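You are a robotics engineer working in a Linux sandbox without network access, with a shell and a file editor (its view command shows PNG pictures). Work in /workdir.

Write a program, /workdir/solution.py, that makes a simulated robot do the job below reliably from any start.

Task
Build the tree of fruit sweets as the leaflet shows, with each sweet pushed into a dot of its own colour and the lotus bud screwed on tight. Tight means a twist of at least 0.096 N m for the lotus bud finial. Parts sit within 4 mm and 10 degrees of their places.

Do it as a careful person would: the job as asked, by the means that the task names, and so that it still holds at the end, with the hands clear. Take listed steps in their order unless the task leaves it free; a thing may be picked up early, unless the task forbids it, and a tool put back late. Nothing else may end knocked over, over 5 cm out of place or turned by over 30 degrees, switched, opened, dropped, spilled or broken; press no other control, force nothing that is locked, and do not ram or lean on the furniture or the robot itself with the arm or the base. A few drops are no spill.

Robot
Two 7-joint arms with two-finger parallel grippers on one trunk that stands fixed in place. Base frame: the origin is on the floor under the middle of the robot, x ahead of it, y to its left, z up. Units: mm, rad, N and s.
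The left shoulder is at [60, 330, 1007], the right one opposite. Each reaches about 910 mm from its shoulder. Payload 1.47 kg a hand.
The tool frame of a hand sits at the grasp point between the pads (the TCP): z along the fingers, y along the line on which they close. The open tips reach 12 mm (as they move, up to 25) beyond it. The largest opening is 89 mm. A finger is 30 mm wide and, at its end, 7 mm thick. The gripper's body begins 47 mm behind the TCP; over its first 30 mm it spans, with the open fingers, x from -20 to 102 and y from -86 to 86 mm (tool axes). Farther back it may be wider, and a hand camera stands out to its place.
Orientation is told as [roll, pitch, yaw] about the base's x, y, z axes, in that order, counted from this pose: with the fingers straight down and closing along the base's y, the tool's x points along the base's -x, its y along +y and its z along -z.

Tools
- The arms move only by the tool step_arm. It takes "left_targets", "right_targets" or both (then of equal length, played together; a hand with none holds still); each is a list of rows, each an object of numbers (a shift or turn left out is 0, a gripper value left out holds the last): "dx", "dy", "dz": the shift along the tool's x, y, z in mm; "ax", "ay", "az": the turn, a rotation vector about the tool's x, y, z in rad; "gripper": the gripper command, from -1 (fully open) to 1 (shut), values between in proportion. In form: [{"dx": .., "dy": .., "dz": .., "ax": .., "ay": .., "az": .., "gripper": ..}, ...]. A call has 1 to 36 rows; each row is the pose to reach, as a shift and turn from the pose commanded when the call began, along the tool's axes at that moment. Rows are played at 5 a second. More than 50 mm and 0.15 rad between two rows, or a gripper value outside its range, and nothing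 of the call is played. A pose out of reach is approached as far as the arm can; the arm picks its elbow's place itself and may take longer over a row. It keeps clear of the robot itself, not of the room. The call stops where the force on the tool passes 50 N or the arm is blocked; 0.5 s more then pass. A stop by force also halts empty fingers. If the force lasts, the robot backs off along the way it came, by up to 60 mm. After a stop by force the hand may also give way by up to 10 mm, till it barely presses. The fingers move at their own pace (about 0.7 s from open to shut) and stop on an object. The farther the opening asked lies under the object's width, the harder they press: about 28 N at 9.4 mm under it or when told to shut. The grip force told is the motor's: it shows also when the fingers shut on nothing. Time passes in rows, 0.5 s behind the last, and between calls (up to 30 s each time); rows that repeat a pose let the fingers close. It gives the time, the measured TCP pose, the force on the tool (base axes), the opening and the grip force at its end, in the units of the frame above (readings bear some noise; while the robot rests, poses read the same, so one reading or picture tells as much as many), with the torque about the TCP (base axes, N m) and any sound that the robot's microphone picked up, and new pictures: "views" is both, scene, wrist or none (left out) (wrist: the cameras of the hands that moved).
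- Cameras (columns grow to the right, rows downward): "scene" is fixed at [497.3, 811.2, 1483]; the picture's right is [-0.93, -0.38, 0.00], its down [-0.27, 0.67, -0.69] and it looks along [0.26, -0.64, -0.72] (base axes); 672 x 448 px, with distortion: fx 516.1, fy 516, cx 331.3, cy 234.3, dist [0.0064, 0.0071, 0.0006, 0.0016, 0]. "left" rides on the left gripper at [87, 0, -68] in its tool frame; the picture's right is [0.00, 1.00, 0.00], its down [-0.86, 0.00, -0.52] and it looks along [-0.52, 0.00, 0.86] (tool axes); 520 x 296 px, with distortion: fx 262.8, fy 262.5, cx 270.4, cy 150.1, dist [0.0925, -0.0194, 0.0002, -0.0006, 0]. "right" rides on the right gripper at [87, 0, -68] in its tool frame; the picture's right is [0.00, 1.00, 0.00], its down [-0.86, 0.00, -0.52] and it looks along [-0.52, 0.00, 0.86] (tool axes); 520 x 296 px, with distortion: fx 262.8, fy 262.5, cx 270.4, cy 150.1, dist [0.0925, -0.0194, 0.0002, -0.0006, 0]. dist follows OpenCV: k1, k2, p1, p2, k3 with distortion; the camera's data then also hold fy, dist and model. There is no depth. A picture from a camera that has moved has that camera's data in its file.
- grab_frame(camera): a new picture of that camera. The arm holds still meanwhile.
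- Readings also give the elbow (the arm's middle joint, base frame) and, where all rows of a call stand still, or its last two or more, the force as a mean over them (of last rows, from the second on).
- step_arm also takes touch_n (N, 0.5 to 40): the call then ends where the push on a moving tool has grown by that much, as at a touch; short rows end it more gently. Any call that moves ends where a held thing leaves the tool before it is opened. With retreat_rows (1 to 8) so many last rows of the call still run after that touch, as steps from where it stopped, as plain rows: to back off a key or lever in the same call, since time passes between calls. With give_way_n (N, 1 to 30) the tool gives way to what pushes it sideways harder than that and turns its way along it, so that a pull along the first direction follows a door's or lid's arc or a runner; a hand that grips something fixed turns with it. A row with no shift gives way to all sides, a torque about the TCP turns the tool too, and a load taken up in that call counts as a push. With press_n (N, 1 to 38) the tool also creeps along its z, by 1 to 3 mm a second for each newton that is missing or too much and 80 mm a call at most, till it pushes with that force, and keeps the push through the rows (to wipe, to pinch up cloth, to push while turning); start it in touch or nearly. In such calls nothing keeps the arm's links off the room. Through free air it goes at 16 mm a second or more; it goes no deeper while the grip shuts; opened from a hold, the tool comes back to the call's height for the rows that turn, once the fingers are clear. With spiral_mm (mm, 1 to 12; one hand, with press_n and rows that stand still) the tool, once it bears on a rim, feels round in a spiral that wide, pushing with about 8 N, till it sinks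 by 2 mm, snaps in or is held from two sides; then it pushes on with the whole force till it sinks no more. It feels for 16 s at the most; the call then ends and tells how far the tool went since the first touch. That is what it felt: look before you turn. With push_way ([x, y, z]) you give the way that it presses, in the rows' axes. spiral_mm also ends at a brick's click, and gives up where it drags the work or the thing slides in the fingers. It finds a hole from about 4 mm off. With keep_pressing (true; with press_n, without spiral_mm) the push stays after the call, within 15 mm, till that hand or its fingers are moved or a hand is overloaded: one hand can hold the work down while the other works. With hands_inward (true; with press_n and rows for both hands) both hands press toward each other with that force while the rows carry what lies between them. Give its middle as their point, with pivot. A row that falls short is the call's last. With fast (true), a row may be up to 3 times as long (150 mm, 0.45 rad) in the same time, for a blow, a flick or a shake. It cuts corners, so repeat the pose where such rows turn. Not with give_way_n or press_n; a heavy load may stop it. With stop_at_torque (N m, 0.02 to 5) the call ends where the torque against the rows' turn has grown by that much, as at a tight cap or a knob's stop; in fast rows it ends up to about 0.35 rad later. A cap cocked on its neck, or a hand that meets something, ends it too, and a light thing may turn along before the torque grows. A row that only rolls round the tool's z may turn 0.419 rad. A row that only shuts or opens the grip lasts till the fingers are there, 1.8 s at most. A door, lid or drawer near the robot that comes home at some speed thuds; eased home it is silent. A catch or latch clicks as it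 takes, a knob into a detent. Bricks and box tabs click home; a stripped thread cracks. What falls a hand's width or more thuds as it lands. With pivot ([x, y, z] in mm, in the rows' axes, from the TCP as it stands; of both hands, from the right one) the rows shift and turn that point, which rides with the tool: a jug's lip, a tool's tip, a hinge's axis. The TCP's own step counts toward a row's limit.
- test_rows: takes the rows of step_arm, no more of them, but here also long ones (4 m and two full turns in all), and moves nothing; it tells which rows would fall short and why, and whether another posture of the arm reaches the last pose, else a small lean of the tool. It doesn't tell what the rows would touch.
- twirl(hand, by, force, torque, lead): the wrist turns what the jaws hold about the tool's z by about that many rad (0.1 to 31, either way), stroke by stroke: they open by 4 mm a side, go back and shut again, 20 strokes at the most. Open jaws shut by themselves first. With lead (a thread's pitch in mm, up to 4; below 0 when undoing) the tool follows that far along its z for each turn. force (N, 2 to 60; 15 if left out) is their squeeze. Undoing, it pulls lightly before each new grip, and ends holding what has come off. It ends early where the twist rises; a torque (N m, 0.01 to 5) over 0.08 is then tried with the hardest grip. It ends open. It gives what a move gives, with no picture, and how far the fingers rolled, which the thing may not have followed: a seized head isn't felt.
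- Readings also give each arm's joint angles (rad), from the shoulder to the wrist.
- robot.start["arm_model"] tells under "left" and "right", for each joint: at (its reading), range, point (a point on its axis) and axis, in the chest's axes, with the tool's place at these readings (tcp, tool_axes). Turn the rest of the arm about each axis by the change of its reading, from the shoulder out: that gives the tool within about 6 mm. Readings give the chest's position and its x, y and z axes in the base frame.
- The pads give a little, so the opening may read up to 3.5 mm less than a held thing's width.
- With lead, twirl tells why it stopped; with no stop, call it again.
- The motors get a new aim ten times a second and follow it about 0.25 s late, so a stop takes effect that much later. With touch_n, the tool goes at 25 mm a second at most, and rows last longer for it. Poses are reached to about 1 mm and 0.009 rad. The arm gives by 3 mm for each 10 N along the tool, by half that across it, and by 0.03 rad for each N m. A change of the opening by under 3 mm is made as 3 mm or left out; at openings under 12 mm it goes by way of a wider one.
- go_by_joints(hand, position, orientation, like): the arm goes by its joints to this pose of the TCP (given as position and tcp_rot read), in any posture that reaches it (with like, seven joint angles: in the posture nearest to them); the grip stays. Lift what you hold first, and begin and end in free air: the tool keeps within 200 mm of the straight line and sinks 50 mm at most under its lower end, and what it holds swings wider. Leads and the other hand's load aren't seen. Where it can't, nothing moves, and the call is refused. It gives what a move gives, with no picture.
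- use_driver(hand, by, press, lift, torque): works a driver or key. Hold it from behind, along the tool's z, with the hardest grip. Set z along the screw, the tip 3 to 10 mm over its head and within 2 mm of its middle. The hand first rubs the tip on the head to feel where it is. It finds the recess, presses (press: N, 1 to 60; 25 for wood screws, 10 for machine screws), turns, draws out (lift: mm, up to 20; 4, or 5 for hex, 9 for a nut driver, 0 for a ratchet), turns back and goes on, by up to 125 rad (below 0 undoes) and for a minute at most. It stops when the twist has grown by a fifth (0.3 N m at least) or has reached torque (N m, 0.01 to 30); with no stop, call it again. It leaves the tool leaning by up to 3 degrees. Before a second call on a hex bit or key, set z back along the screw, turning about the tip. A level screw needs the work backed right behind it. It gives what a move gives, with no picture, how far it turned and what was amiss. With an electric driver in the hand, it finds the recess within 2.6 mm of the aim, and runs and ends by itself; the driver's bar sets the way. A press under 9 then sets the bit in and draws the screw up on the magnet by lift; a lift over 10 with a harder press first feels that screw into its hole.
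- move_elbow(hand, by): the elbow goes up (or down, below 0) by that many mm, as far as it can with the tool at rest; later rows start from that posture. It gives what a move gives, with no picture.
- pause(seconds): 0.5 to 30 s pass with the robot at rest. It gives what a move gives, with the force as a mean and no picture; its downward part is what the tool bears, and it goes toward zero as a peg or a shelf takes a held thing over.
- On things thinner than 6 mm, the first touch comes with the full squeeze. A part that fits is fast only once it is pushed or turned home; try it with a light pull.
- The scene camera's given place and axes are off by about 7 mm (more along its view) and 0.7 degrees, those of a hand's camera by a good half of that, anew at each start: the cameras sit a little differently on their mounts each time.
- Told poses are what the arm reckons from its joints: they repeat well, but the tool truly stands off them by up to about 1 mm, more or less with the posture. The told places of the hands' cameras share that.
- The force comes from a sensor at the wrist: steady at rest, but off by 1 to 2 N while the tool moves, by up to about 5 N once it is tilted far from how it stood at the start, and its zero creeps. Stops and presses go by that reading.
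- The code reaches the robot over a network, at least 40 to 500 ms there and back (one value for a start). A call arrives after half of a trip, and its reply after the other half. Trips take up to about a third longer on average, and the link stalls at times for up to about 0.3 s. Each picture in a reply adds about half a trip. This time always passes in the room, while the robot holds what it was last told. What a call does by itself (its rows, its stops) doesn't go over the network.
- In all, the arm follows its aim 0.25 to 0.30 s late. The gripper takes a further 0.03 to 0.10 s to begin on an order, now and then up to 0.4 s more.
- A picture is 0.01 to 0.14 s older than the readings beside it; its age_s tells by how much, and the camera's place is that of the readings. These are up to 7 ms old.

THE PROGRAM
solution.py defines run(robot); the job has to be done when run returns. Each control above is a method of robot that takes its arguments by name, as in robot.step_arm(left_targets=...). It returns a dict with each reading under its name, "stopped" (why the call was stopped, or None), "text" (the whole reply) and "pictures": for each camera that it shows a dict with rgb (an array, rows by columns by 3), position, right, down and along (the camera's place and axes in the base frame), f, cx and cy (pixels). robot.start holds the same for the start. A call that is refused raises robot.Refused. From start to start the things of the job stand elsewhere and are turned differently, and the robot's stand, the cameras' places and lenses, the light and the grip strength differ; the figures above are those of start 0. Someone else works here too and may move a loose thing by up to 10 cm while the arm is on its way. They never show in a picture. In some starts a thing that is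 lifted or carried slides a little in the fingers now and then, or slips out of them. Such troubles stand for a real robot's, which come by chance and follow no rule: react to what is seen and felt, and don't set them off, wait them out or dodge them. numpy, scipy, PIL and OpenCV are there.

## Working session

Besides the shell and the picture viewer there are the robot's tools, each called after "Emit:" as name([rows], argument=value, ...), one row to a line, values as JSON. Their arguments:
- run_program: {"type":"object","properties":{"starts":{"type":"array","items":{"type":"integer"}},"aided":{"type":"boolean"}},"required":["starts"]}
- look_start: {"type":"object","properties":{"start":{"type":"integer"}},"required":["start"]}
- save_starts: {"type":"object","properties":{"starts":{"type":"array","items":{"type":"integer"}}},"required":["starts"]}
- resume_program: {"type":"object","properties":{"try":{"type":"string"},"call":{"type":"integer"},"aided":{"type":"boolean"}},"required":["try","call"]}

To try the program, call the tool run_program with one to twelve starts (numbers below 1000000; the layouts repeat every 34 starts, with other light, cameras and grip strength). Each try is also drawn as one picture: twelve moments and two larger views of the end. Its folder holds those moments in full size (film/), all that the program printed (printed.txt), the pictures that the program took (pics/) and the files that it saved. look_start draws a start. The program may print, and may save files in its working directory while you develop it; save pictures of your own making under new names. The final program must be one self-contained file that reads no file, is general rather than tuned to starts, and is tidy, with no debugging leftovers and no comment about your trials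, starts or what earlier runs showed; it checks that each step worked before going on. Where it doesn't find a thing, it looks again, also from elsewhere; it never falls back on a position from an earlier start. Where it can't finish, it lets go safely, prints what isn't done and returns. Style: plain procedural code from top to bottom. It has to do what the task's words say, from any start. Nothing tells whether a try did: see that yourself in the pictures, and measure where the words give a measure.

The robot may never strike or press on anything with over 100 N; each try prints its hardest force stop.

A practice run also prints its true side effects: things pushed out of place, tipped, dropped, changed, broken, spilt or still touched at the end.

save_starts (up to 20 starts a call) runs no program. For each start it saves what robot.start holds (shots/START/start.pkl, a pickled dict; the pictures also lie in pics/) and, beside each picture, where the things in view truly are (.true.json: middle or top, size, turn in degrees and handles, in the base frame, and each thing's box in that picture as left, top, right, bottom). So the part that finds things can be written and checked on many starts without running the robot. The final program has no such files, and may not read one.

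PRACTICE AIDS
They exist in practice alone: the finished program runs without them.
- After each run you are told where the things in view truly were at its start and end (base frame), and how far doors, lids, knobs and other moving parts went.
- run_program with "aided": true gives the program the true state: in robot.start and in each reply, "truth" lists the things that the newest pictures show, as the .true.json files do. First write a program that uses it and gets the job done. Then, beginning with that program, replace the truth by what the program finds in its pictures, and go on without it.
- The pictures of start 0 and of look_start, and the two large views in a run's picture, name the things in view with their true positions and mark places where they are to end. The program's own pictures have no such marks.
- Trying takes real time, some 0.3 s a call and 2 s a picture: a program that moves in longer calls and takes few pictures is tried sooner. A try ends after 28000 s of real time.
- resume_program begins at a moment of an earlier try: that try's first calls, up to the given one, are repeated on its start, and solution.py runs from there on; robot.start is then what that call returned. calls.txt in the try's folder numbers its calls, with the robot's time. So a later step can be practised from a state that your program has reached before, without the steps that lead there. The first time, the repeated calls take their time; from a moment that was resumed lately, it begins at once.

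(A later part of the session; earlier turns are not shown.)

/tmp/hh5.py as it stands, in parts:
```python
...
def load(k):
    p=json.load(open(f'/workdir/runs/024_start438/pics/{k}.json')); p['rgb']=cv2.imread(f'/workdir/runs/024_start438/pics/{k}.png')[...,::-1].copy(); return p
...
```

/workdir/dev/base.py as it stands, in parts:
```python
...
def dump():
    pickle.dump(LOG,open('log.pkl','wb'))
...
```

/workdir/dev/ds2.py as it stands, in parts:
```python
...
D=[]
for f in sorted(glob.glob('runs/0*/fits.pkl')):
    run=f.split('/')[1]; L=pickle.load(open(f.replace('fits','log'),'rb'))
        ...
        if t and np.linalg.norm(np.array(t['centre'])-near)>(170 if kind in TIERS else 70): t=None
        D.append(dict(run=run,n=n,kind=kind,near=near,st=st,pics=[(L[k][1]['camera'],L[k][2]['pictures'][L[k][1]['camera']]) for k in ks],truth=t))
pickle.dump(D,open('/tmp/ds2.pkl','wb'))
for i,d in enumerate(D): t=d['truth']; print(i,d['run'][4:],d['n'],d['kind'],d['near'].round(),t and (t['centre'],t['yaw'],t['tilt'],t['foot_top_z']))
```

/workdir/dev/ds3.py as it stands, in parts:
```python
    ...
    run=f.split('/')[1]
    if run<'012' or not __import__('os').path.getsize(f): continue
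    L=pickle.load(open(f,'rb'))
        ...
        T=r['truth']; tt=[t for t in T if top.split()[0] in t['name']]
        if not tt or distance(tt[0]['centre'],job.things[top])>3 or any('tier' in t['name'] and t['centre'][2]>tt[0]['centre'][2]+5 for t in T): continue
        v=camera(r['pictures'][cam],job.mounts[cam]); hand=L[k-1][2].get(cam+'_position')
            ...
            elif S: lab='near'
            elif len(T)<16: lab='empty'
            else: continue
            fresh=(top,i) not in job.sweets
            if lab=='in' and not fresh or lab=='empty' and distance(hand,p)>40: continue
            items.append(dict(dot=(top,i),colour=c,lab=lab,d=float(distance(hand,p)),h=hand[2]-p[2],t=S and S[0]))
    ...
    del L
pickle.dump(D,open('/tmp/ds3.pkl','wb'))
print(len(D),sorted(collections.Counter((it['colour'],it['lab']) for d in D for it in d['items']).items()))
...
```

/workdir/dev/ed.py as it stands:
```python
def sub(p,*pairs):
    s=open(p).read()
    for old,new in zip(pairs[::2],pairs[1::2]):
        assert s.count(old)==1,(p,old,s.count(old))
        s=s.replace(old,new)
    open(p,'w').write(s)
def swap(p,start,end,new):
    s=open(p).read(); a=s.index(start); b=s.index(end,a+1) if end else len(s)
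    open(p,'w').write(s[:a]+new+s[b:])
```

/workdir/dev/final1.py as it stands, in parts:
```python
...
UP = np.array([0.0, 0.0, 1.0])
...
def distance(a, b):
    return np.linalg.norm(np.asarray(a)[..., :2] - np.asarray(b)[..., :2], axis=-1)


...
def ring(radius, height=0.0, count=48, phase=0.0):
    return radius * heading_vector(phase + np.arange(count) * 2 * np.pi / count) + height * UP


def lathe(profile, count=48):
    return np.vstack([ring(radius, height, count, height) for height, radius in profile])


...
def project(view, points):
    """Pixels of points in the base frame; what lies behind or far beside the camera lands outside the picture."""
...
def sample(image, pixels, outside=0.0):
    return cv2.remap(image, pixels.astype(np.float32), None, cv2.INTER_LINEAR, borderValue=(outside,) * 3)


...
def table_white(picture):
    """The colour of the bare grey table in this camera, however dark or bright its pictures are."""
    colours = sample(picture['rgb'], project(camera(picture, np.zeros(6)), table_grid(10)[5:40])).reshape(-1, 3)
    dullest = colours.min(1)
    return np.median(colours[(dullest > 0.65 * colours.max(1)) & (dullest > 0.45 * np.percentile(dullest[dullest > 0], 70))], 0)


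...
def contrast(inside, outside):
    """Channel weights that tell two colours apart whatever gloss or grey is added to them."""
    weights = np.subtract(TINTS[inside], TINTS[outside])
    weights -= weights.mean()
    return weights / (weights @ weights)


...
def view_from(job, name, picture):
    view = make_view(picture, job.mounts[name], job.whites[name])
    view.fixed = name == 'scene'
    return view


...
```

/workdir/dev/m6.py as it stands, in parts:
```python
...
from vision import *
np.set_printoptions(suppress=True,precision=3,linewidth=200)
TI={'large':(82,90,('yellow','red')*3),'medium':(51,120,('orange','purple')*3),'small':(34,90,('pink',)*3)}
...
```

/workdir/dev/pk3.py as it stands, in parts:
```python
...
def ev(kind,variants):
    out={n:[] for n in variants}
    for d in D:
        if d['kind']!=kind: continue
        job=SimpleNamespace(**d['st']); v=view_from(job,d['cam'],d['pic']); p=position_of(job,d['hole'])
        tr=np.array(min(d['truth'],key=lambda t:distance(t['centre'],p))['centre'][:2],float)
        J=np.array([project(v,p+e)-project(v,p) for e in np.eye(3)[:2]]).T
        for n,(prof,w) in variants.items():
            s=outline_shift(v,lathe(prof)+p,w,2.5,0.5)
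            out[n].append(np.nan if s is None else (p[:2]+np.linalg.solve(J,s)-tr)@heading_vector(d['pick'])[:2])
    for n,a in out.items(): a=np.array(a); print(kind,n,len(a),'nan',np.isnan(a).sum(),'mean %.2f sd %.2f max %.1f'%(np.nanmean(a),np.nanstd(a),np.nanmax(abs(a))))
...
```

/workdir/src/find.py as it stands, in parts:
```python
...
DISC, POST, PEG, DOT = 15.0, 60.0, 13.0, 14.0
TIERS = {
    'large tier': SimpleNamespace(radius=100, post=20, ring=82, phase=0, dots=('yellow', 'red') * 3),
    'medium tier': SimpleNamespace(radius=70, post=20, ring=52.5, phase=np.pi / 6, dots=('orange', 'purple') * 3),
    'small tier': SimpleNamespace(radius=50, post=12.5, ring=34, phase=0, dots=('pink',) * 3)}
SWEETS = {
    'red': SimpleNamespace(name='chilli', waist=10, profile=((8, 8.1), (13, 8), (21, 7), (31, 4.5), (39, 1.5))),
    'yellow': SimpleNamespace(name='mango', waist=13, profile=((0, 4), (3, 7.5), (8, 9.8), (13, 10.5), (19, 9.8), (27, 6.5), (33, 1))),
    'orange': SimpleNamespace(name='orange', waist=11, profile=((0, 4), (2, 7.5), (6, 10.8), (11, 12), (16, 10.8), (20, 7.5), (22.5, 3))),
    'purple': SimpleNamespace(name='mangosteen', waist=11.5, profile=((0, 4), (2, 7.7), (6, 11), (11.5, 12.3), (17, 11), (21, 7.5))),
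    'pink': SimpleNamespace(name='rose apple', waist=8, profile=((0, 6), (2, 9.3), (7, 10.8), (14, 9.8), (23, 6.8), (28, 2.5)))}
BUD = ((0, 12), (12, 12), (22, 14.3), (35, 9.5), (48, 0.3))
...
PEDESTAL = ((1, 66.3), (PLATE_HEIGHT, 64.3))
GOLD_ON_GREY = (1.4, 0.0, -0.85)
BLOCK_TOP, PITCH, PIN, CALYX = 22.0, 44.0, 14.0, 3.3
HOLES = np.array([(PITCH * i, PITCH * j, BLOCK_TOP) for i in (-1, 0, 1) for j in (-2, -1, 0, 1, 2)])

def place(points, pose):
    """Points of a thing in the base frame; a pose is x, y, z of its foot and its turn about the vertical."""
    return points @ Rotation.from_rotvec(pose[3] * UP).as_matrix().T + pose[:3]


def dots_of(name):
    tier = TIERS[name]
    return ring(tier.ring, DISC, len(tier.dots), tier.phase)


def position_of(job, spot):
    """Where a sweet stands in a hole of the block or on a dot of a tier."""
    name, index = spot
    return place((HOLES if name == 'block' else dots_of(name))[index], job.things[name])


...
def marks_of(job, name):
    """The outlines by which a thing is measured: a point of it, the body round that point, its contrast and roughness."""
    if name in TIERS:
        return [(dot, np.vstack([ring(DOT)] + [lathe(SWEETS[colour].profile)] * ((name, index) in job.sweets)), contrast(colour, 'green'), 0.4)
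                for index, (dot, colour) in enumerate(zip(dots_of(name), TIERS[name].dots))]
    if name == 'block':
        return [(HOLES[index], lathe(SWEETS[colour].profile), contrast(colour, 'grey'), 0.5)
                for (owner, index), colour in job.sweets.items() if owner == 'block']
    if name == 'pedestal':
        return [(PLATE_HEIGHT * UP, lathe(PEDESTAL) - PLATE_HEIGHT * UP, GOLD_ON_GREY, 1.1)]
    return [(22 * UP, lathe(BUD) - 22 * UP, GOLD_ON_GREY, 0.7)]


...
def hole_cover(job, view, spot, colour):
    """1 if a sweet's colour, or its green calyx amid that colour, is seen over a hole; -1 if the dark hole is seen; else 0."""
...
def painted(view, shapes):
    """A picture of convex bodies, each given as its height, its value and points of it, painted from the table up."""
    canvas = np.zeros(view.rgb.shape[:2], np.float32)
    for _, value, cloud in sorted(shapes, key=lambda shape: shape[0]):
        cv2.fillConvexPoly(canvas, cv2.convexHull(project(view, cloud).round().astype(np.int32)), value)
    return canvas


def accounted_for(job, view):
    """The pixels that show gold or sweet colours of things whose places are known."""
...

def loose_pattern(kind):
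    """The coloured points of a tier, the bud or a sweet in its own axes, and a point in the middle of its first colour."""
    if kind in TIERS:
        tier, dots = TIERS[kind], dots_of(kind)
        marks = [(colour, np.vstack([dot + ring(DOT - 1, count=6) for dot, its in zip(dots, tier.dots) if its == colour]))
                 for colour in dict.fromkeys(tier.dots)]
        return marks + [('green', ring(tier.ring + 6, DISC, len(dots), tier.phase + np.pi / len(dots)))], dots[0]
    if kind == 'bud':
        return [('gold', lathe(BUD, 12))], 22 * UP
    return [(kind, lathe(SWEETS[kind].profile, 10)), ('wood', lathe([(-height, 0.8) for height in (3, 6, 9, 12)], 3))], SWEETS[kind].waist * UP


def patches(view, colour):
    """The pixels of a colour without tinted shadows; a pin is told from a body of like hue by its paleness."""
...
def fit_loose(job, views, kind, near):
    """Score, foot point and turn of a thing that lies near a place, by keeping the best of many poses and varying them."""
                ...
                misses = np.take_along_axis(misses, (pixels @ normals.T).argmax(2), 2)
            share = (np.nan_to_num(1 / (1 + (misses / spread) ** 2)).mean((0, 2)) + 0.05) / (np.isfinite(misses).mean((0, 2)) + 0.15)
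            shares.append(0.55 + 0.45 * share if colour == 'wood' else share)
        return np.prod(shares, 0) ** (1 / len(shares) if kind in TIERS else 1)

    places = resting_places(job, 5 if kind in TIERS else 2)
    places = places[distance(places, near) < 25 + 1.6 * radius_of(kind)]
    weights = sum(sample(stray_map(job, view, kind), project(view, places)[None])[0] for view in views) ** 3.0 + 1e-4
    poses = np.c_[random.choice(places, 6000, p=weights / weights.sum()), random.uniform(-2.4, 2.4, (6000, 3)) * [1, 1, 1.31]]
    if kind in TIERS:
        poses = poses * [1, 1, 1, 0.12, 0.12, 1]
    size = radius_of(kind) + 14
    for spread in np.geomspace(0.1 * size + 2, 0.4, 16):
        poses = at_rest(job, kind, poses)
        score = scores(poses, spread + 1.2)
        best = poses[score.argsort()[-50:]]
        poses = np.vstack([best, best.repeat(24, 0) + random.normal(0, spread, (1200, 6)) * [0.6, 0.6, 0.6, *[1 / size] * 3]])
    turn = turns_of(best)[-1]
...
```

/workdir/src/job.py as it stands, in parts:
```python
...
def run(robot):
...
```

```bash
cd /workdir && ls -la runs/012*/log.pkl | head -4; sed -i "s/    if run<'012' or/    if run<'013' or/" dev/ds3.py && time python dev/ds3.py
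```

```text
-rw-r--r-- 1 agent agent 4674520 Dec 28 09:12 runs/012_start12/log.pkl
-rw-r--r-- 1 agent agent 4674114 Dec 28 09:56 runs/012_start13/log.pkl
-rw-r--r-- 1 agent agent 4674440 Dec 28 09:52 runs/012_start14/log.pkl
-rw-r--r-- 1 agent agent 4203057 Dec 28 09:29 runs/012_start15/log.pkl
788 [(('orange', 'in'), 183), (('pink', 'in'), 22), (('pink', 'near'), 2), (('purple', 'empty'), 1), (('purple', 'in'), 200), (('purple', 'near'), 1), (('red', 'in'), 206), (('red', 'near'), 1), (('yellow', 'empty'), 1), (('yellow', 'in'), 171), (('yellow', 'near'), 21)]
Counter({('015_start3', 'yellow', 105): 8, ('015_start2', 'yellow', 88): 4, ('015_start3', 'yellow', 88): 4, ('015_start4', 'yellow', 88): 4, ('026_start451', 'pink', 110): 2, ('017_start117', 'yellow', 0): 1, ('017_start117', 'red', 0): 1, ('026_start447', 'purple', 90): 1})
real	0m16.591s
user	0m13.378s
sys	0m2.315s
```

```bash
cd /workdir && rm -f /tmp/ds2.pkl && sed -i "s/for f in sorted(glob.glob('runs\/0\*\/fits.pkl')):/for f in sorted(glob.glob('runs\/0*\/fits.pkl')):/" dev/ds2.py && python - <<'E'
import re
s=open('dev/ds2.py').read()
s=s.replace("pics=[(L[k][1]['camera'],L[k][2]['pictures'][L[k][1]['camera']]) for k in ks]","pics=[(L[k][1]['camera'],L[k][2]['pictures'][L[k][1]['camera']]) for k in ks],first=L[0][2]['pictures'] if not isinstance(st.get('whites'),dict) else None")
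s=s.replace("pickle.dump(D,","for d in D:\n    f=d.pop('first')\n    if f: d['st']=dict(d['st'],whites={n:table_white(p) for n,p in f.items()})\npickle.dump(D,")
open('dev/ds2.py','w').write(s)
E
python dev/ds2.py | tail -50; cat dev/ds1v.py | head -30; ls dev/ev*.py; cat dev/ev3.py
```

```text
243 start449 496 small tier [504. 152. 858.] ([572.0, 150.0, 928.0], -83.0, 0, [892.0, 964.0])
244 start449 518 small tier [ 594. -346.  731.] ([573.0, -329.0, 756.0], -145.0, 0, [720.0, 792.0])
245 start449 572 pink [600. 152. 918.] ([605.0, 154.0, 914.0], -56.0, 0, [893.0, 936.0])
246 start438 133 red [624.  80. 731.] None
247 start438 141 red [666. 146. 798.] ([665.0, 132.0, 799.0], -92.0, 0, [773.0, 826.0])
248 start438 185 yellow [594. 104. 798.] ([595.0, 92.0, 797.0], -103.0, 0, [773.0, 820.0])
249 start438 255 orange [624. 206. 858.] ([620.0, 219.0, 851.0], -44.0, 0, [833.0, 870.0])
250 start438 279 purple [636. 170. 858.] ([646.0, 173.0, 852.0], -83.0, 0, [833.0, 872.0])
251 start438 390 pink [558. 176. 918.] None
252 start446 75 red [618. 164. 798.] ([626.0, 178.0, 799.0], -70.0, 0, [773.0, 826.0])
253 start446 116 yellow [540. 164. 798.] ([543.0, 178.0, 797.0], -40.0, 0, [773.0, 820.0])
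254 start446 197 orange [630. 122. 858.] ([631.0, 133.0, 851.0], -38.0, 0, [833.0, 870.0])
255 start446 221 purple [534. 110. 798.] None
256 start446 227 purple [588. 146. 858.] ([585.0, 159.0, 852.0], -120.0, 0, [833.0, 872.0])
257 start446 341 pink [558. 128. 918.] None
258 start446 497 bud [708. 218. 731.] None
259 start447 104 red [570. 224. 783.] ([584.0, 246.0, 800.0], -10.0, 0, [773.0, 826.0])
260 start447 156 yellow [612.  98. 798.] ([609.0, 84.0, 796.0], -117.0, 0, [773.0, 820.0])
261 start447 225 purple [636. 170. 858.] ([648.0, 172.0, 852.0], -62.0, 0, [833.0, 872.0])
262 start447 283 orange [552. 164. 858.] ([545.0, 155.0, 851.0], -56.0, 0, [833.0, 870.0])
263 start447 385 pink [594. 122. 918.] None
264 start448 78 red [594. 140. 731.] None
265 start448 87 red [624. 266. 731.] None
266 start448 130 yellow [618. -70. 753.] None
267 start448 140 yellow [666. 116. 798.] ([673.0, 126.0, 796.0], -29.0, 0, [773.0, 820.0])
268 start448 278 orange [516.  92. 798.] None
269 start448 287 orange [558. 206. 798.] None
270 start448 351 purple [540. 104. 858.] ([546.0, 93.0, 853.0], -68.0, 0, [833.0, 872.0])
271 start448 389 pink [618. 122. 918.] None
272 start449 127 red [612.  68. 798.] ([622.0, 75.0, 799.0], -69.0, 0, [773.0, 826.0])
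273 start449 170 yellow [540.  86. 798.] ([540.0, 72.0, 797.0], -51.0, 0, [773.0, 820.0])
274 start449 212 orange [624. 164. 858.] ([622.0, 173.0, 851.0], -73.0, 0, [833.0, 870.0])
275 start449 250 purple [612. 122. 858.] ([625.0, 120.0, 852.0], -61.0, 0, [833.0, 872.0])
276 start449 334 pink [606. 146. 918.] None
277 start450 116 red [672.  92. 798.] ([682.0, 102.0, 799.0], -81.0, 0, [773.0, 826.0])
278 start451 99 red [630. 212. 783.] ([641.0, 235.0, 799.0], -83.0, 0, [773.0, 826.0])
279 start451 136 yellow [648. 140. 798.] ([654.0, 153.0, 796.0], -64.0, 0, [773.0, 820.0])
280 start451 252 orange [546. 212. 858.] ([546.0, 225.0, 851.0], -69.0, 0, [833.0, 870.0])
281 start451 280 purple [600. 212. 798.] None
282 start451 287 purple [636. 278. 731.] None
283 start451 380 pink [594. 218. 918.] None
284 start451 389 pink [576. 170. 858.] None
285 start451 395 pink [564. 194. 903.] None
286 start451 408 pink [564. 200. 858.] None
287 start452 145 yellow [624.  56. 798.] ([622.0, 42.0, 796.0], -57.0, 0, [773.0, 820.0])
288 start452 185 red [534.  56. 798.] ([543.0, 65.0, 799.0], -64.0, 0, [773.0, 826.0])
289 start452 258 orange [654. 152. 798.] None
290 start452 269 orange [624.  74. 858.] ([637.0, 82.0, 851.0], -46.0, 0, [833.0, 870.0])
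291 start452 290 orange [720. 230. 731.] ([714.0, 233.0, 738.0], -134.0, 0, [720.0, 757.0])
292 start452 304 orange [744. 212. 731.] ([714.0, 233.0, 738.0], -134.0, 0, [720.0, 757.0])
import pickle,sys; sys.path[:0]=['src']
from job import *
D=pickle.load(open('/tmp/ds1.pkl','rb')); rng=np.random.default_rng(1); rows=[]
for c in SWEETS:
  for labs in (('in',),('empty','empty?','near')):
    S=[d for d in D if d['colour']==c and d['lab'] in labs]; rng.shuffle(S); S=sorted(S[:24],key=lambda d:d['d'])[:11]; row=[]
    for d in S:
        job=SimpleNamespace(**d['st']); v=view_from(job,d['cam'],d['pic']); p=position_of(job,d['dot']); x,y=project(v,p+8*UP); R=45
        im=cv2.resize(cv2.getRectSubPix(v.picture['rgb'],(2*R,2*R),(float(x),float(y))),(110,110),interpolation=cv2.INTER_CUBIC)
        q=(project(v,p)-[x,y])*110/90+55; cv2.circle(im,tuple(int(a) for a in q),1,(255,255,255),-1)
        cv2.putText(im,f"{d['lab']} {int(stands_in(job,v,d['dot']))}",(3,12),0,0.4,(0,255,255),1); row.append(im)
    while len(row)<11: row.append(np.zeros((110,110,3),np.uint8))
    rows.append(np.hstack(row))
cv2.imwrite('/tmp/a.png',np.vstack(rows)[...,::-1])
dev/ev2.py
dev/ev3.py
# offline: fit + plan_fallen on the logged falls
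import pickle,sys,time; sys.path[:0]=['src']
from job import *
np.set_printoptions(suppress=True,precision=0,linewidth=220)
D=pickle.load(open('/tmp/ds2.pkl','rb')); sel=sys.argv[1:]
try: FIT=pickle.load(open('/tmp/fit3.pkl','rb'))
except Exception: FIT={}
for i in map(int,sel):
    d=D[i]; job=SimpleNamespace(**d['st']); kind=d['kind']; job.holding=None
    if i not in FIT: FIT[i]=fit_loose(job,[view_from(job,c,p) for c,p in d['pics']],kind,d['near'])
    score,foot,turn=FIT[i]; u=turn.apply(UP); t0=time.time(); c=foot+grasp_of(kind).height*u
    dots=free_dots(job,job.tree[-1],[kind]) if kind in SWEETS else []
    p=plan_fallen(job,kind,foot,turn,dots); tr=job.things['pedestal']
    print(i,kind,c,f'way {np.degrees(np.arctan2(u[1],u[0])):.0f} lean {np.degrees(np.arccos(np.clip(u[2],-1,1))):.0f} tree {distance(c,tr):.0f} at {np.degrees(np.arctan2(*(c-tr[:3])[1::-1])):.0f} block {room_at(c,footprints(job,job.things)):.0f}',f'cost {p.cost:.1f} {time.time()-t0:.1f}s', p.cost < np.inf and f'{p.hand} pick {np.degrees(p.pick):.0f}/{np.degrees(p.tilt - p.lean):.0f} put {np.degrees(p.put):.0f}/{np.degrees(p.tilt):.0f} bite {p.bite:.1f} open {p.opening:.0f} aside {p.aside[:2]} to {p.dot or p.target}')
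pickle.dump(FIT,open('/tmp/fit3.pkl','wb'))
```

```bash
cd /workdir && python - <<'E'
s=open('dev/ds3.py').read()
s=s.replace("if not tt or distance","if tt and distance").replace("or any('tier' in t['name'] and t['centre'][2]>tt[0]['centre'][2]+5 for t in T)","or any('tier' in t['name'] and t['centre'][2]>job.things[top][2]+50 for t in T)")
s=s.replace("            elif len(T)<16: lab='empty'\n            else: continue","""            elif c=='pink' and (top,i) not in job.sweets and k+1<len(L) and (top,i) in L[k+1][3]['sweets'] and L[k-3][0]=='step_arm': lab='in'
            elif (top,i) not in job.sweets and (top,i) not in L[min(k+9,len(L)-1)][3]['sweets'] and L[k-3][0]=='step_arm' and 'touch_n' in L[k-3][1]: lab='empty'
            else: continue""")
s=s.replace("lab=='empty' and distance(hand,p)>40","lab=='empty' and (distance(hand,p)>65 or rng.random()<0.6)")
open('dev/ds3.py','w').write(s)
E
python dev/ds3.py
cat > dev/up.py <<'E'
import pickle,sys,collections; sys.path[:0]=['src']
from job import *
def items():
    for d in pickle.load(open('/tmp/ds3.pkl','rb')):
        job=SimpleNamespace(**d['st']); pic={**d['pic'],'rgb':cv2.imdecode(d['pic']['rgb'],1)}; v=view_from(job,d['cam'],pic)
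        for it in d['items']: yield job,v,dict(it,run=d['run'],k=d['k'])
def crop(job,v,it,text,S=1.6,R=50):
    p=position_of(job,it['dot']); x,y=project(v,p+10*UP)
    im=cv2.resize(cv2.getRectSubPix(v.picture['rgb'],(2*R,2*R),(float(x),float(y))),None,fx=S,fy=S,interpolation=cv2.INTER_CUBIC)
    im=np.uint8(np.clip(im*(130/job.whites['left'].mean()),0,255))
    for h in (0,SWEETS[it['colour']].profile[-1][0]):
        q=(project(v,p+h*UP)-[x,y]+R)*S; cv2.circle(im,tuple(int(a) for a in q),1,(255,255,255),-1)
    for j,t in enumerate([f"{it['run'][1:3]}{it['run'][9:]}:{it['k']} {it['lab']}",text]): cv2.putText(im,t,(2,10+j*(int(2*R*S)-14)),0,0.36,(0,255,255),1)
    return im[...,::-1]
def sheet(ims,out='v/a.png',cols=11):
    ims=list(ims)
    while len(ims)%cols: ims.append(ims[0]*0)
    cv2.imwrite(out,np.vstack([np.hstack(ims[k:k+cols]) for k in range(0,len(ims),cols)]))
if __name__=='__main__':
    C=collections.Counter(); ims=[]
    for job,v,it in items():
        C[it['colour'],it['lab']]+=1
        if it['lab']=='near' and C[it['colour'],'near']%2 or it['lab']=='in' and C[it['colour'],'in']%22==0: ims.append((it['lab'],it['colour'],crop(job,v,it,f"d{it['d']:.0f} h{it['h']:.0f}")))
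    sheet([i[2] for i in sorted(ims,key=lambda i:i[:2])])
E
python dev/up.py
```

```text
887 [(('orange', 'empty'), 28), (('orange', 'in'), 177), (('pink', 'empty'), 40), (('pink', 'in'), 113), (('pink', 'near'), 2), (('purple', 'empty'), 34), (('purple', 'in'), 197), (('purple', 'near'), 1), (('red', 'in'), 211), (('red', 'near'), 1), (('yellow', 'in'), 176), (('yellow', 'near'), 21)]
Counter({('015_start3', 'yellow', 105): 8, ('015_start2', 'yellow', 88): 4, ('015_start3', 'yellow', 88): 4, ('015_start4', 'yellow', 88): 4, ('026_start451', 'pink', 110): 2, ('017_start117', 'yellow', 0): 1, ('017_start117', 'red', 0): 1, ('026_start447', 'purple', 90): 1})
```

View /workdir/v/a.png

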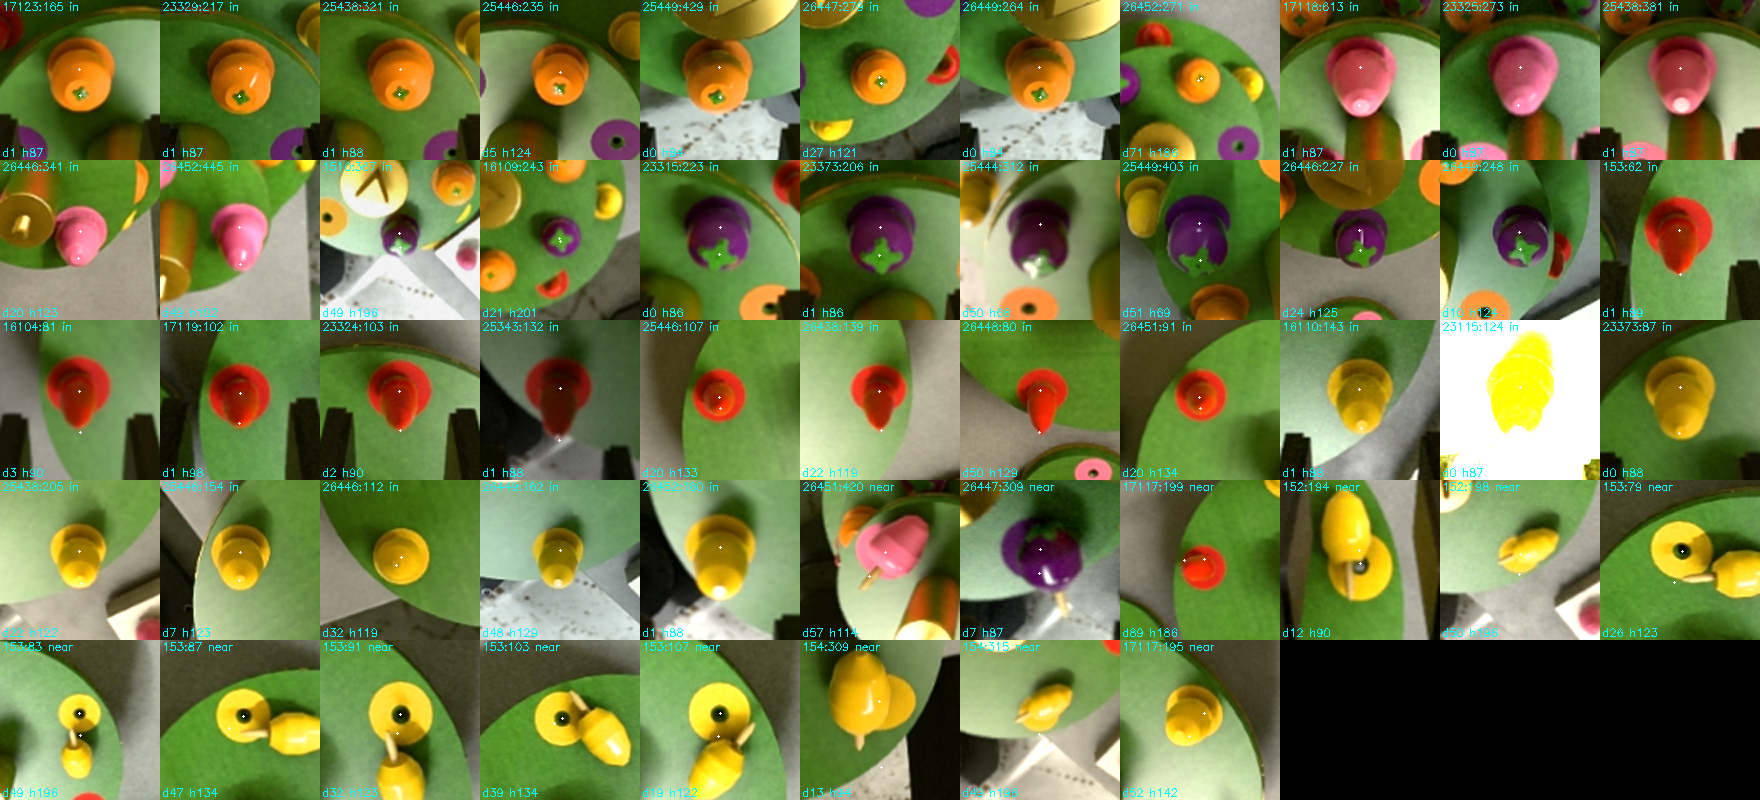

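```bash
cd /workdir && cat > dev/up2.py <<'E'
import sys; sys.path[:0]=['dev']
from up import *
SWEETS['red'].profile=((6, 8.1), (13, 7.8), (21, 6.5), (30, 4), (36, 1.2))
def feats(job,view,spot,colour):
    foot,profile=position_of(job,spot),SWEETS[colour].profile
    seen=lambda its,points: sample(view.masks[its],project(view,foot+points)[None])[0]
    known=SimpleNamespace(things=job.things,sweets={**job.sweets,spot:colour})
    stray=np.float32(patches(view,colour)&~accounted_for(known,view))
    spill=sample(stray,project(view,foot+np.vstack([ring(r,9,24) for r in (14,18,22)]))[None]).mean()
    body=lathe([(h,0.6*r) for h,r in profile[1:-1]],12)
    fill=np.maximum(seen(colour,body),seen('green',body)*(colour=='purple')).mean()
    cal=np.vstack([ring(r,23,12) for r in (1,2.5,4)])
    top=seen('green',cal).mean()
    hole=seen(colour,np.vstack([ring(1,count=8),ring(2.5,count=8)])).mean()
    return spill,fill,top,hole,hole_cover(job,view,spot,colour)
R=[]
for job,v,it in items():
    f=feats(job,v,it['dot'],it['colour']); R.append((it,f,crop(job,v,it,'%.2f %.2f %.2f %.1f %d'%f)))
pickle.dump(R,open('/tmp/up2.pkl','wb'))
np.set_printoptions(precision=2,suppress=True,linewidth=200)
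for c in SWEETS:
    for lab in ('in','near','empty'):
        a=np.array([f for it,f,_ in R if it['colour']==c and it['lab']==lab])
        if len(a): print(c,lab,len(a),*[n+str(np.percentile(a[:,j],[0,2,10,50,90,98,100])) for j,n in enumerate(('spill','fill','top'))])
E
time python dev/up2.py
```

```text
red in 211 spill[0. 0. 0. 0. 0. 0. 0.] fill[0.57 0.67 0.8  0.97 1.   1.   1.  ] top[0. 0. 0. 0. 0. 0. 0.]
red near 1 spill[0.02 0.02 0.02 0.02 0.02 0.02 0.02] fill[0.83 0.83 0.83 0.83 0.83 0.83 0.83] top[0. 0. 0. 0. 0. 0. 0.]
yellow in 176 spill[0. 0. 0. 0. 0. 0. 0.] fill[0.47 0.56 0.86 1.   1.   1.   1.  ] top[0. 0. 0. 0. 0. 0. 0.]
yellow near 21 spill[0.01 0.02 0.03 0.06 0.11 0.12 0.13] fill[0.51 0.52 0.58 0.9  0.97 1.   1.  ] top[0.   0.   0.   0.03 0.44 0.9  0.99]
orange in 177 spill[0. 0. 0. 0. 0. 0. 0.] fill[0.44 0.65 0.72 0.92 0.95 0.96 0.97] top[0.   0.02 0.07 0.25 0.36 0.41 0.45]
orange empty 28 spill[0.   0.   0.   0.   0.   0.   0.01] fill[0.   0.02 0.19 0.46 0.64 0.76 0.78] top[0.   0.   0.   0.03 0.15 0.53 0.81]
purple in 197 spill[0. 0. 0. 0. 0. 0. 0.] fill[0.08 0.46 0.6  0.88 0.96 0.98 0.99] top[0.   0.   0.12 0.95 0.99 1.   1.  ]
purple near 1 spill[0. 0. 0. 0. 0. 0. 0.] fill[0.91 0.91 0.91 0.91 0.91 0.91 0.91] top[0. 0. 0. 0. 0. 0. 0.]
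purple empty 34 spill[0. 0. 0. 0. 0. 0. 0.] fill[0.1  0.17 0.36 0.62 0.73 0.76 0.76] top[0.   0.   0.   0.   0.24 0.55 0.96]
pink in 113 spill[0.   0.   0.   0.   0.   0.   0.03] fill[0.48 0.68 0.76 0.98 1.   1.   1.  ] top[0. 0. 0. 0. 0. 0. 0.]
pink near 2 spill[0.03 0.03 0.03 0.06 0.08 0.09 0.09] fill[0.79 0.79 0.79 0.8  0.8  0.8  0.8 ] top[0. 0. 0. 0. 0. 0. 0.]
pink empty 40 spill[0. 0. 0. 0. 0. 0. 0.] fill[0.   0.   0.04 0.5  0.91 0.93 0.93] top[0.   0.   0.   0.   0.06 0.15 0.43]
real	0m29.525s
user	0m29.235s
sys	0m0.976s
```

```bash
cd /workdir && cat > dev/f1.py <<'E'
import pickle,sys,time; sys.path[:0]=['src']
from job import *
np.set_printoptions(suppress=True,precision=1,linewidth=220)
D=pickle.load(open('/tmp/ds2.pkl','rb')); rows=[]
for i in map(int,sys.argv[1:]):
    d=D[i]; job=SimpleNamespace(**d['st']); kind=d['kind']; job.holding=None
    V=[view_from(job,c,p) for c,p in d['pics']]
    score,foot,turn=fit_loose(job,V,kind,d['near']); print(i,kind,round(score,2),foot,turn.apply(UP)); row=[]
    for v in V:
        x,y=project(v,d['near']); S=3; R=52
        cut=lambda im: cv2.resize(cv2.getRectSubPix(im,(2*R,2*R),(float(x),float(y))),None,fx=S,fy=S,interpolation=cv2.INTER_NEAREST)
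        im=cut(v.picture['rgb'])[...,::-1].copy(); m=cut(np.uint8(np.dstack([accounted_for(job,v)*110,patches(v,'wood')*255,patches(v,kind)*200])))
        for c,pts in loose_pattern(kind)[0]:
            for q in (project(v,turn.apply(pts)+foot)-[x,y]+R)*S: cv2.circle(m,tuple(int(a) for a in q),1,(255,255,255),-1)
        row+=[im,m]
    rows.append(np.hstack(row))
cv2.imwrite('v/a.png',np.vstack(rows))
E
python dev/f1.py 283 285 290 291
```

```text
283 pink 0.26 [585.8 219.3 907. ] [0. 0. 1.]
285 pink 0.36 [580.  215.5 907. ] [0. 0. 1.]
290 orange 0.43 [634.8  72.3 866.3] [ 0.1  0.7 -0.7]
291 orange 0.4 [717.6 231.7 739.3] [-0.7  0.  -0.7]
```

View /workdir/v/a.png

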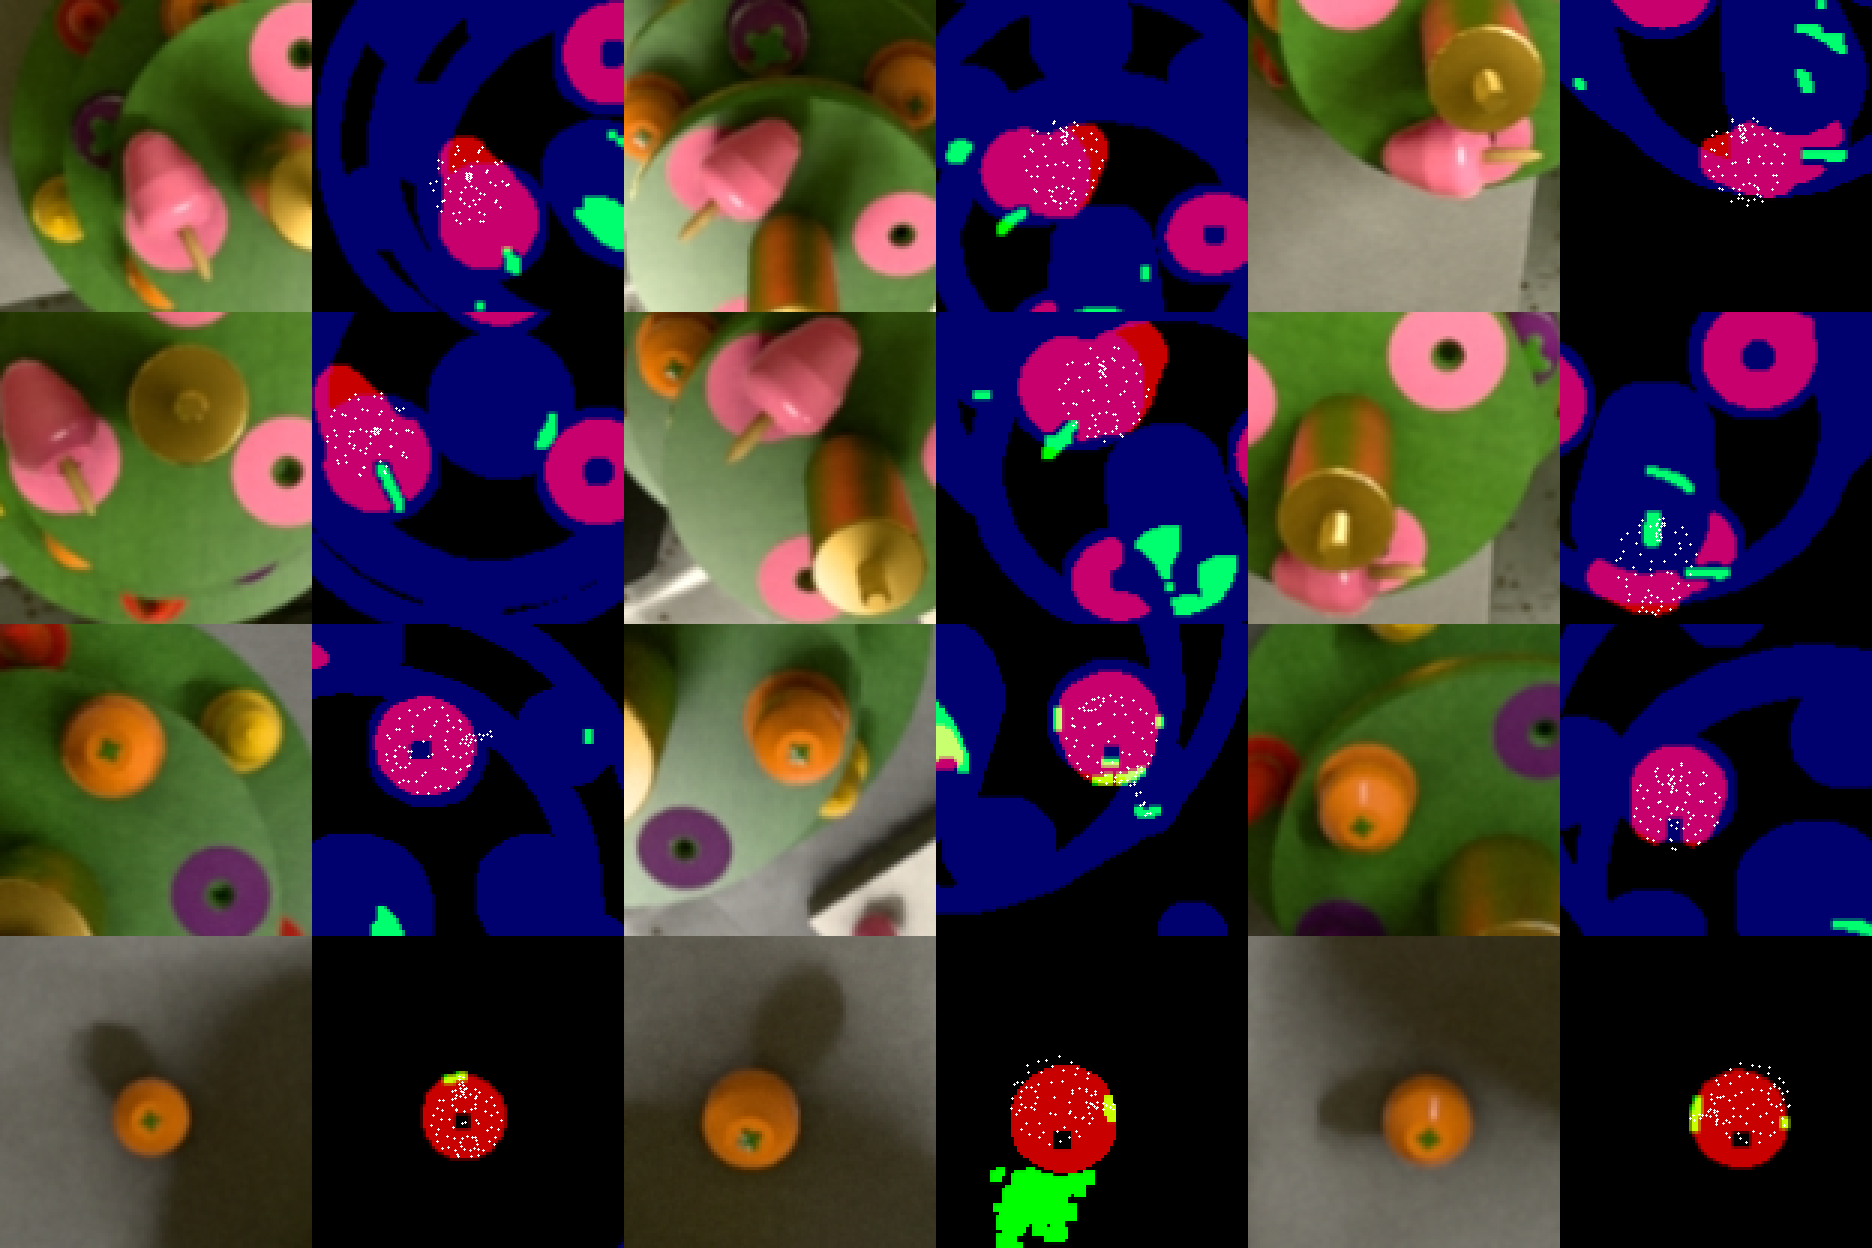

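```bash
cd /workdir && cat dev/ev2.py; cat dev/ed.py; grep -n "accounted_for\|hole_cover\|stands_in" src/*.py
```

```text
# usage: ev2.py [kinds or indices]  -> errors of fit_loose, overlays in /tmp/a.png
import pickle,sys,time; sys.path[:0]=['src']
from job import *
np.set_printoptions(suppress=True,precision=1,linewidth=220)
OFF={'red':12.5,'yellow':9.5,'orange':4.5,'purple':5.5,'pink':7,'bud':24}
D=pickle.load(open('/tmp/ds2.pkl','rb')); sel=sys.argv[1:]; tiles=[]
for i,d in enumerate(D):
    if not(str(i) in sel or d['kind'].split()[0] in sel): continue
    job=SimpleNamespace(**d['st']); kind=d['kind']; views=[view_from(job,c,p) for c,p in d['pics']]; t0=time.time()
    score,foot,turn=fit_loose(job,views,kind,d['near']); u=turn.apply(UP); t=d['truth']; lean=np.degrees(np.arccos(np.clip(u[2],-1,1)))
    c=foot+OFF.get(kind,36)*u
    print(i,kind,f'{score:.2f} lean {lean:.0f}', t and f"true {t['tilt']} err {c-t['centre']}", '' if t else c, f'{time.time()-t0:.1f}s')
    row=[]
    for v in views:
        R=120 if kind in TIERS else 40; x,y=project(v,c); S=130
        im=cv2.resize(cv2.getRectSubPix(v.picture['rgb'],(2*R,2*R),(float(x),float(y))),(S,S),interpolation=cv2.INTER_CUBIC)
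        f=lambda P:((project(v,P)-[x,y])*S/2/R+S/2).round().astype(np.int32)
        shape=grasp_of(kind).shape; body=shape[shape[:,2]>-1]
        cv2.polylines(im,[cv2.convexHull(f(turn.apply(body)+foot))],True,(0,255,255),1)
        cv2.line(im,tuple(map(int,f(foot))),tuple(map(int,f(foot+(60 if kind in TIERS else -14)*u))),(0,0,255),1)
        row.append(im)
    row=np.hstack(row); cv2.putText(row,f"{i} {score:.2f} lean {lean:.0f}/{t and t['tilt']}",(3,12),0,0.42,(255,255,255),1); tiles.append(row)
while len(tiles)%3: tiles.append(tiles[0]*0)
cv2.imwrite('/tmp/a.png',np.vstack([np.hstack(tiles[k:k+3]) for k in range(0,len(tiles),3)])[...,::-1])
def sub(p,*pairs):
    s=open(p).read()
    for old,new in zip(pairs[::2],pairs[1::2]):
        assert s.count(old)==1,(p,old,s.count(old))
        s=s.replace(old,new)
    open(p,'w').write(s)
def swap(p,start,end,new):
    s=open(p).read(); a=s.index(start); b=s.index(end,a+1) if end else len(s)
    open(p,'w').write(s[:a]+new+s[b:])
src/find.py:178:def hole_cover(job, view, spot, colour):
src/find.py:197:def accounted_for(job, view):
src/find.py:239:    return cv2.blur(np.float32(patches(view, loose_pattern(kind)[0][0][0]) & ~accounted_for(job, view)), (9, 9))
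src/find.py:279:    gaps = [[gap_map(view, colour, lambda shown: patches(view, kind) & ~shown if colour == 'wood' else accounted_for(job, view) & shown)
src/job.py:227:        covers = (hole_cover(job, view, dot, plan.kind) for view in close_views(job, plan.hand, position_of(job, dot)))
src/job.py:254:def stands_in(job, views, hole, kind):
src/job.py:256:    if sum(hole_cover(job, view, hole, kind) > 0 for view in views) >= 2:
src/job.py:273:        if any(np.linalg.norm(foot + 11 * (axis - UP) - position_of(job, hole)) < 9 and stands_in(job, views, hole, kind) for hole in holes):
src/job.py:275:    if any(stands_in(job, itertools.islice(views_round(job, position_of(job, dot), 210), 3), dot, kind) for dot in dots):
```

```bash
cd /workdir && (python - <<'E' > /tmp/ev_old.txt 2>&1 &
import subprocess
subprocess.run("sed \"s#sys.path\\[:0\\]=\\['src'\\]#sys.path[:0]=['src_old5']#; s#/tmp/a.png#/tmp/a_old.png#\" dev/ev2.py > /tmp/ev2_old.py && python /tmp/ev2_old.py red yellow orange purple pink bud small medium",shell=True)
E
) ; python - <<'E'
import sys; sys.path.insert(0,'dev')
from ed import *
p='src/find.py'
swap(p,'def accounted_for','def loose_pattern','''def accounted_for(job, view, colour):
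    """The pixels in which things whose places are known may show a colour or one like it; gold is like the warm ones."""
    shapes, gold = [], []
    for name, pose in job.things.items():
        if name in TIERS:
            tier = TIERS[name]
            gold += [(pose[2], 1, pose[:3] + lathe(((0, tier.radius), (DISC, tier.radius)))),
                     (pose[2] + 3, 1, pose[:3] + lathe(((DISC, tier.post + 1), (POST, tier.post + 1), (POST + PEG, 9))))]
            shapes += [(pose[2] + 1, 0, pose[:3] + ring(tier.radius - 6, DISC))]
            shapes += [(pose[2] + 2, 1, place(dot + ring(DOT + 1), pose)) for dot in dots_of(name)]
        elif name != 'block':
            gold.append((pose[2], 1, pose[:3] + lathe(BUD if name == 'bud' else PEDESTAL)))
    for spot, its in job.sweets.items():
        foot = position_of(job, spot)
        shapes.append((foot[2], 1, foot + lathe(SWEETS[its].profile) * [1.15, 1.15, 1.05]))
    shown = painted(view, shapes if colour in ('pink', 'purple') else shapes + gold)
    return cv2.dilate(shown, np.ones((15, 15) if view.fixed else (5, 5), np.uint8)) > 0


''')
sub(p,"""    return cv2.blur(np.float32(patches(view, loose_pattern(kind)[0][0][0]) & ~accounted_for(job, view)), (9, 9))""",
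"""    colour = loose_pattern(kind)[0][0][0]
    return cv2.blur(np.float32(patches(view, colour) & ~accounted_for(job, view, colour)), (9, 9))""",
"else accounted_for(job, view) & shown)","else accounted_for(job, view, colour) & shown)",
"profile=((8, 8.1), (13, 8), (21, 7), (31, 4.5), (39, 1.5))","profile=((6, 8.1), (13, 7.8), (21, 6.5), (30, 4), (36.5, 1.2))",
"""        return [(HOLES[index], lathe(SWEETS[colour].profile), contrast(colour, 'grey'), 0.5)""",
"""        return [(HOLES[index], lathe(SWEETS[colour].profile) + MIRRORING * (colour == 'purple') * UP, contrast(colour, 'grey'), 0.5)""",
"GOLD_ON_GREY = (1.4, 0.0, -0.85)\n","GOLD_ON_GREY = (1.4, 0.0, -0.85)\nMIRRORING = 3.5  # The mangosteen's flank mirrors the pale block, so that it seems to stand this much higher.\n",
"""    poses = np.c_[random.choice(places, 6000, p=weights / weights.sum()), random.uniform(-2.4, 2.4, (6000, 3)) * [1, 1, 1.31]]
""","""    places = random.choice(places, 6000, p=weights / weights.sum()) + random.normal(0, 6, (6000, 3)) * [1, 1, 0]
    poses = np.c_[places, random.uniform(-2.4, 2.4, (6000, 3)) * [1, 1, 1.31]]
""")
s=open('dev/up2.py').read()
s=s.replace("SWEETS['red'].profile=((6, 8.1), (13, 7.8), (21, 6.5), (30, 4), (36, 1.2))\n","").replace("accounted_for(known,view)","accounted_for(known,view,colour)").replace("hole=seen(colour,np.vstack([ring(1,count=8),ring(2.5,count=8)])).mean()","hole=seen(colour,cal).mean()").replace("('spill','fill','top')","('spill','fill','top','owntop')").replace("%.1f %d","%.2f %d").replace("precision=2","precision=3")
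open('dev/up2.py','w').write(s)
s=open('dev/f1.py').read().replace("accounted_for(job,v)","accounted_for(job,v,kind)"); open('dev/f1.py','w').write(s)
E
python dev/up2.py; python dev/f1.py 283 285 290 291
```

```text
red in 211 spill[0. 0. 0. 0. 0. 0. 0.] fill[0.571 0.672 0.805 0.968 1.    1.    1.   ] top[0. 0. 0. 0. 0. 0. 0.] owntop[0.736 0.82  0.913 1.    1.    1.    1.   ]
red near 1 spill[0.021 0.021 0.021 0.021 0.021 0.021 0.021] fill[0.829 0.829 0.829 0.829 0.829 0.829 0.829] top[0. 0. 0. 0. 0. 0. 0.] owntop[0.572 0.572 0.572 0.572 0.572 0.572 0.572]
yellow in 176 spill[0. 0. 0. 0. 0. 0. 0.] fill[0.471 0.557 0.858 1.    1.    1.    1.   ] top[0. 0. 0. 0. 0. 0. 0.] owntop[0.263 0.322 0.849 1.    1.    1.    1.   ]
yellow near 21 spill[0.014 0.018 0.028 0.062 0.108 0.123 0.127] fill[0.508 0.519 0.582 0.904 0.973 0.999 1.   ] top[0.    0.    0.    0.031 0.444 0.896 0.99 ] owntop[0.    0.092 0.422 0.909 0.986 1.    1.   ]
orange in 177 spill[0. 0. 0. 0. 0. 0. 0.] fill[0.441 0.649 0.72  0.921 0.954 0.962 0.972] top[0.    0.018 0.071 0.246 0.364 0.414 0.453] owntop[0.    0.026 0.143 0.419 0.506 0.63  0.731]
orange empty 28 spill[0.    0.    0.    0.    0.    0.003 0.007] fill[0.    0.017 0.188 0.455 0.638 0.76  0.784] top[0.    0.    0.    0.029 0.148 0.534 0.812] owntop[0.    0.    0.    0.002 0.202 0.838 0.85 ]
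purple in 197 spill[0. 0. 0. 0. 0. 0. 0.] fill[0.079 0.464 0.599 0.875 0.959 0.98  0.992] top[0.    0.    0.123 0.945 0.991 1.    1.   ] owntop[0.    0.    0.    0.    0.028 0.071 0.152]
purple near 1 spill[0. 0. 0. 0. 0. 0. 0.] fill[0.909 0.909 0.909 0.909 0.909 0.909 0.909] top[0. 0. 0. 0. 0. 0. 0.] owntop[0.782 0.782 0.782 0.782 0.782 0.782 0.782]
purple empty 34 spill[0. 0. 0. 0. 0. 0. 0.] fill[0.095 0.167 0.36  0.617 0.735 0.756 0.761] top[0.    0.    0.    0.    0.241 0.549 0.957] owntop[0.    0.    0.    0.071 0.432 0.632 0.708]
pink in 113 spill[0.    0.    0.    0.    0.    0.    0.111] fill[0.484 0.682 0.757 0.984 1.    1.    1.   ] top[0. 0. 0. 0. 0. 0. 0.] owntop[0.671 0.744 0.99  1.    1.    1.    1.   ]
pink near 2 spill[0.028 0.029 0.035 0.063 0.091 0.096 0.098] fill[0.792 0.792 0.793 0.797 0.801 0.801 0.802] top[0. 0. 0. 0. 0. 0. 0.] owntop[0.186 0.189 0.203 0.27  0.336 0.35  0.353]
pink empty 40 spill[0. 0. 0. 0. 0. 0. 0.] fill[0.    0.    0.036 0.504 0.905 0.931 0.932] top[0.    0.    0.    0.    0.056 0.155 0.43 ] owntop[0.    0.    0.    0.    0.981 0.992 0.999]
283 pink 0.55 [571.7 214.7 920.1] [ 0.9  0.2 -0.3]
285 pink 0.58 [571.9 214.5 920.1] [ 0.9  0.3 -0.3]
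290 orange 0.42 [634.9  72.4 866.3] [ 0.1  0.7 -0.7]
291 orange 0.4 [717.6 231.7 739.3] [-0.7  0.  -0.7]
```

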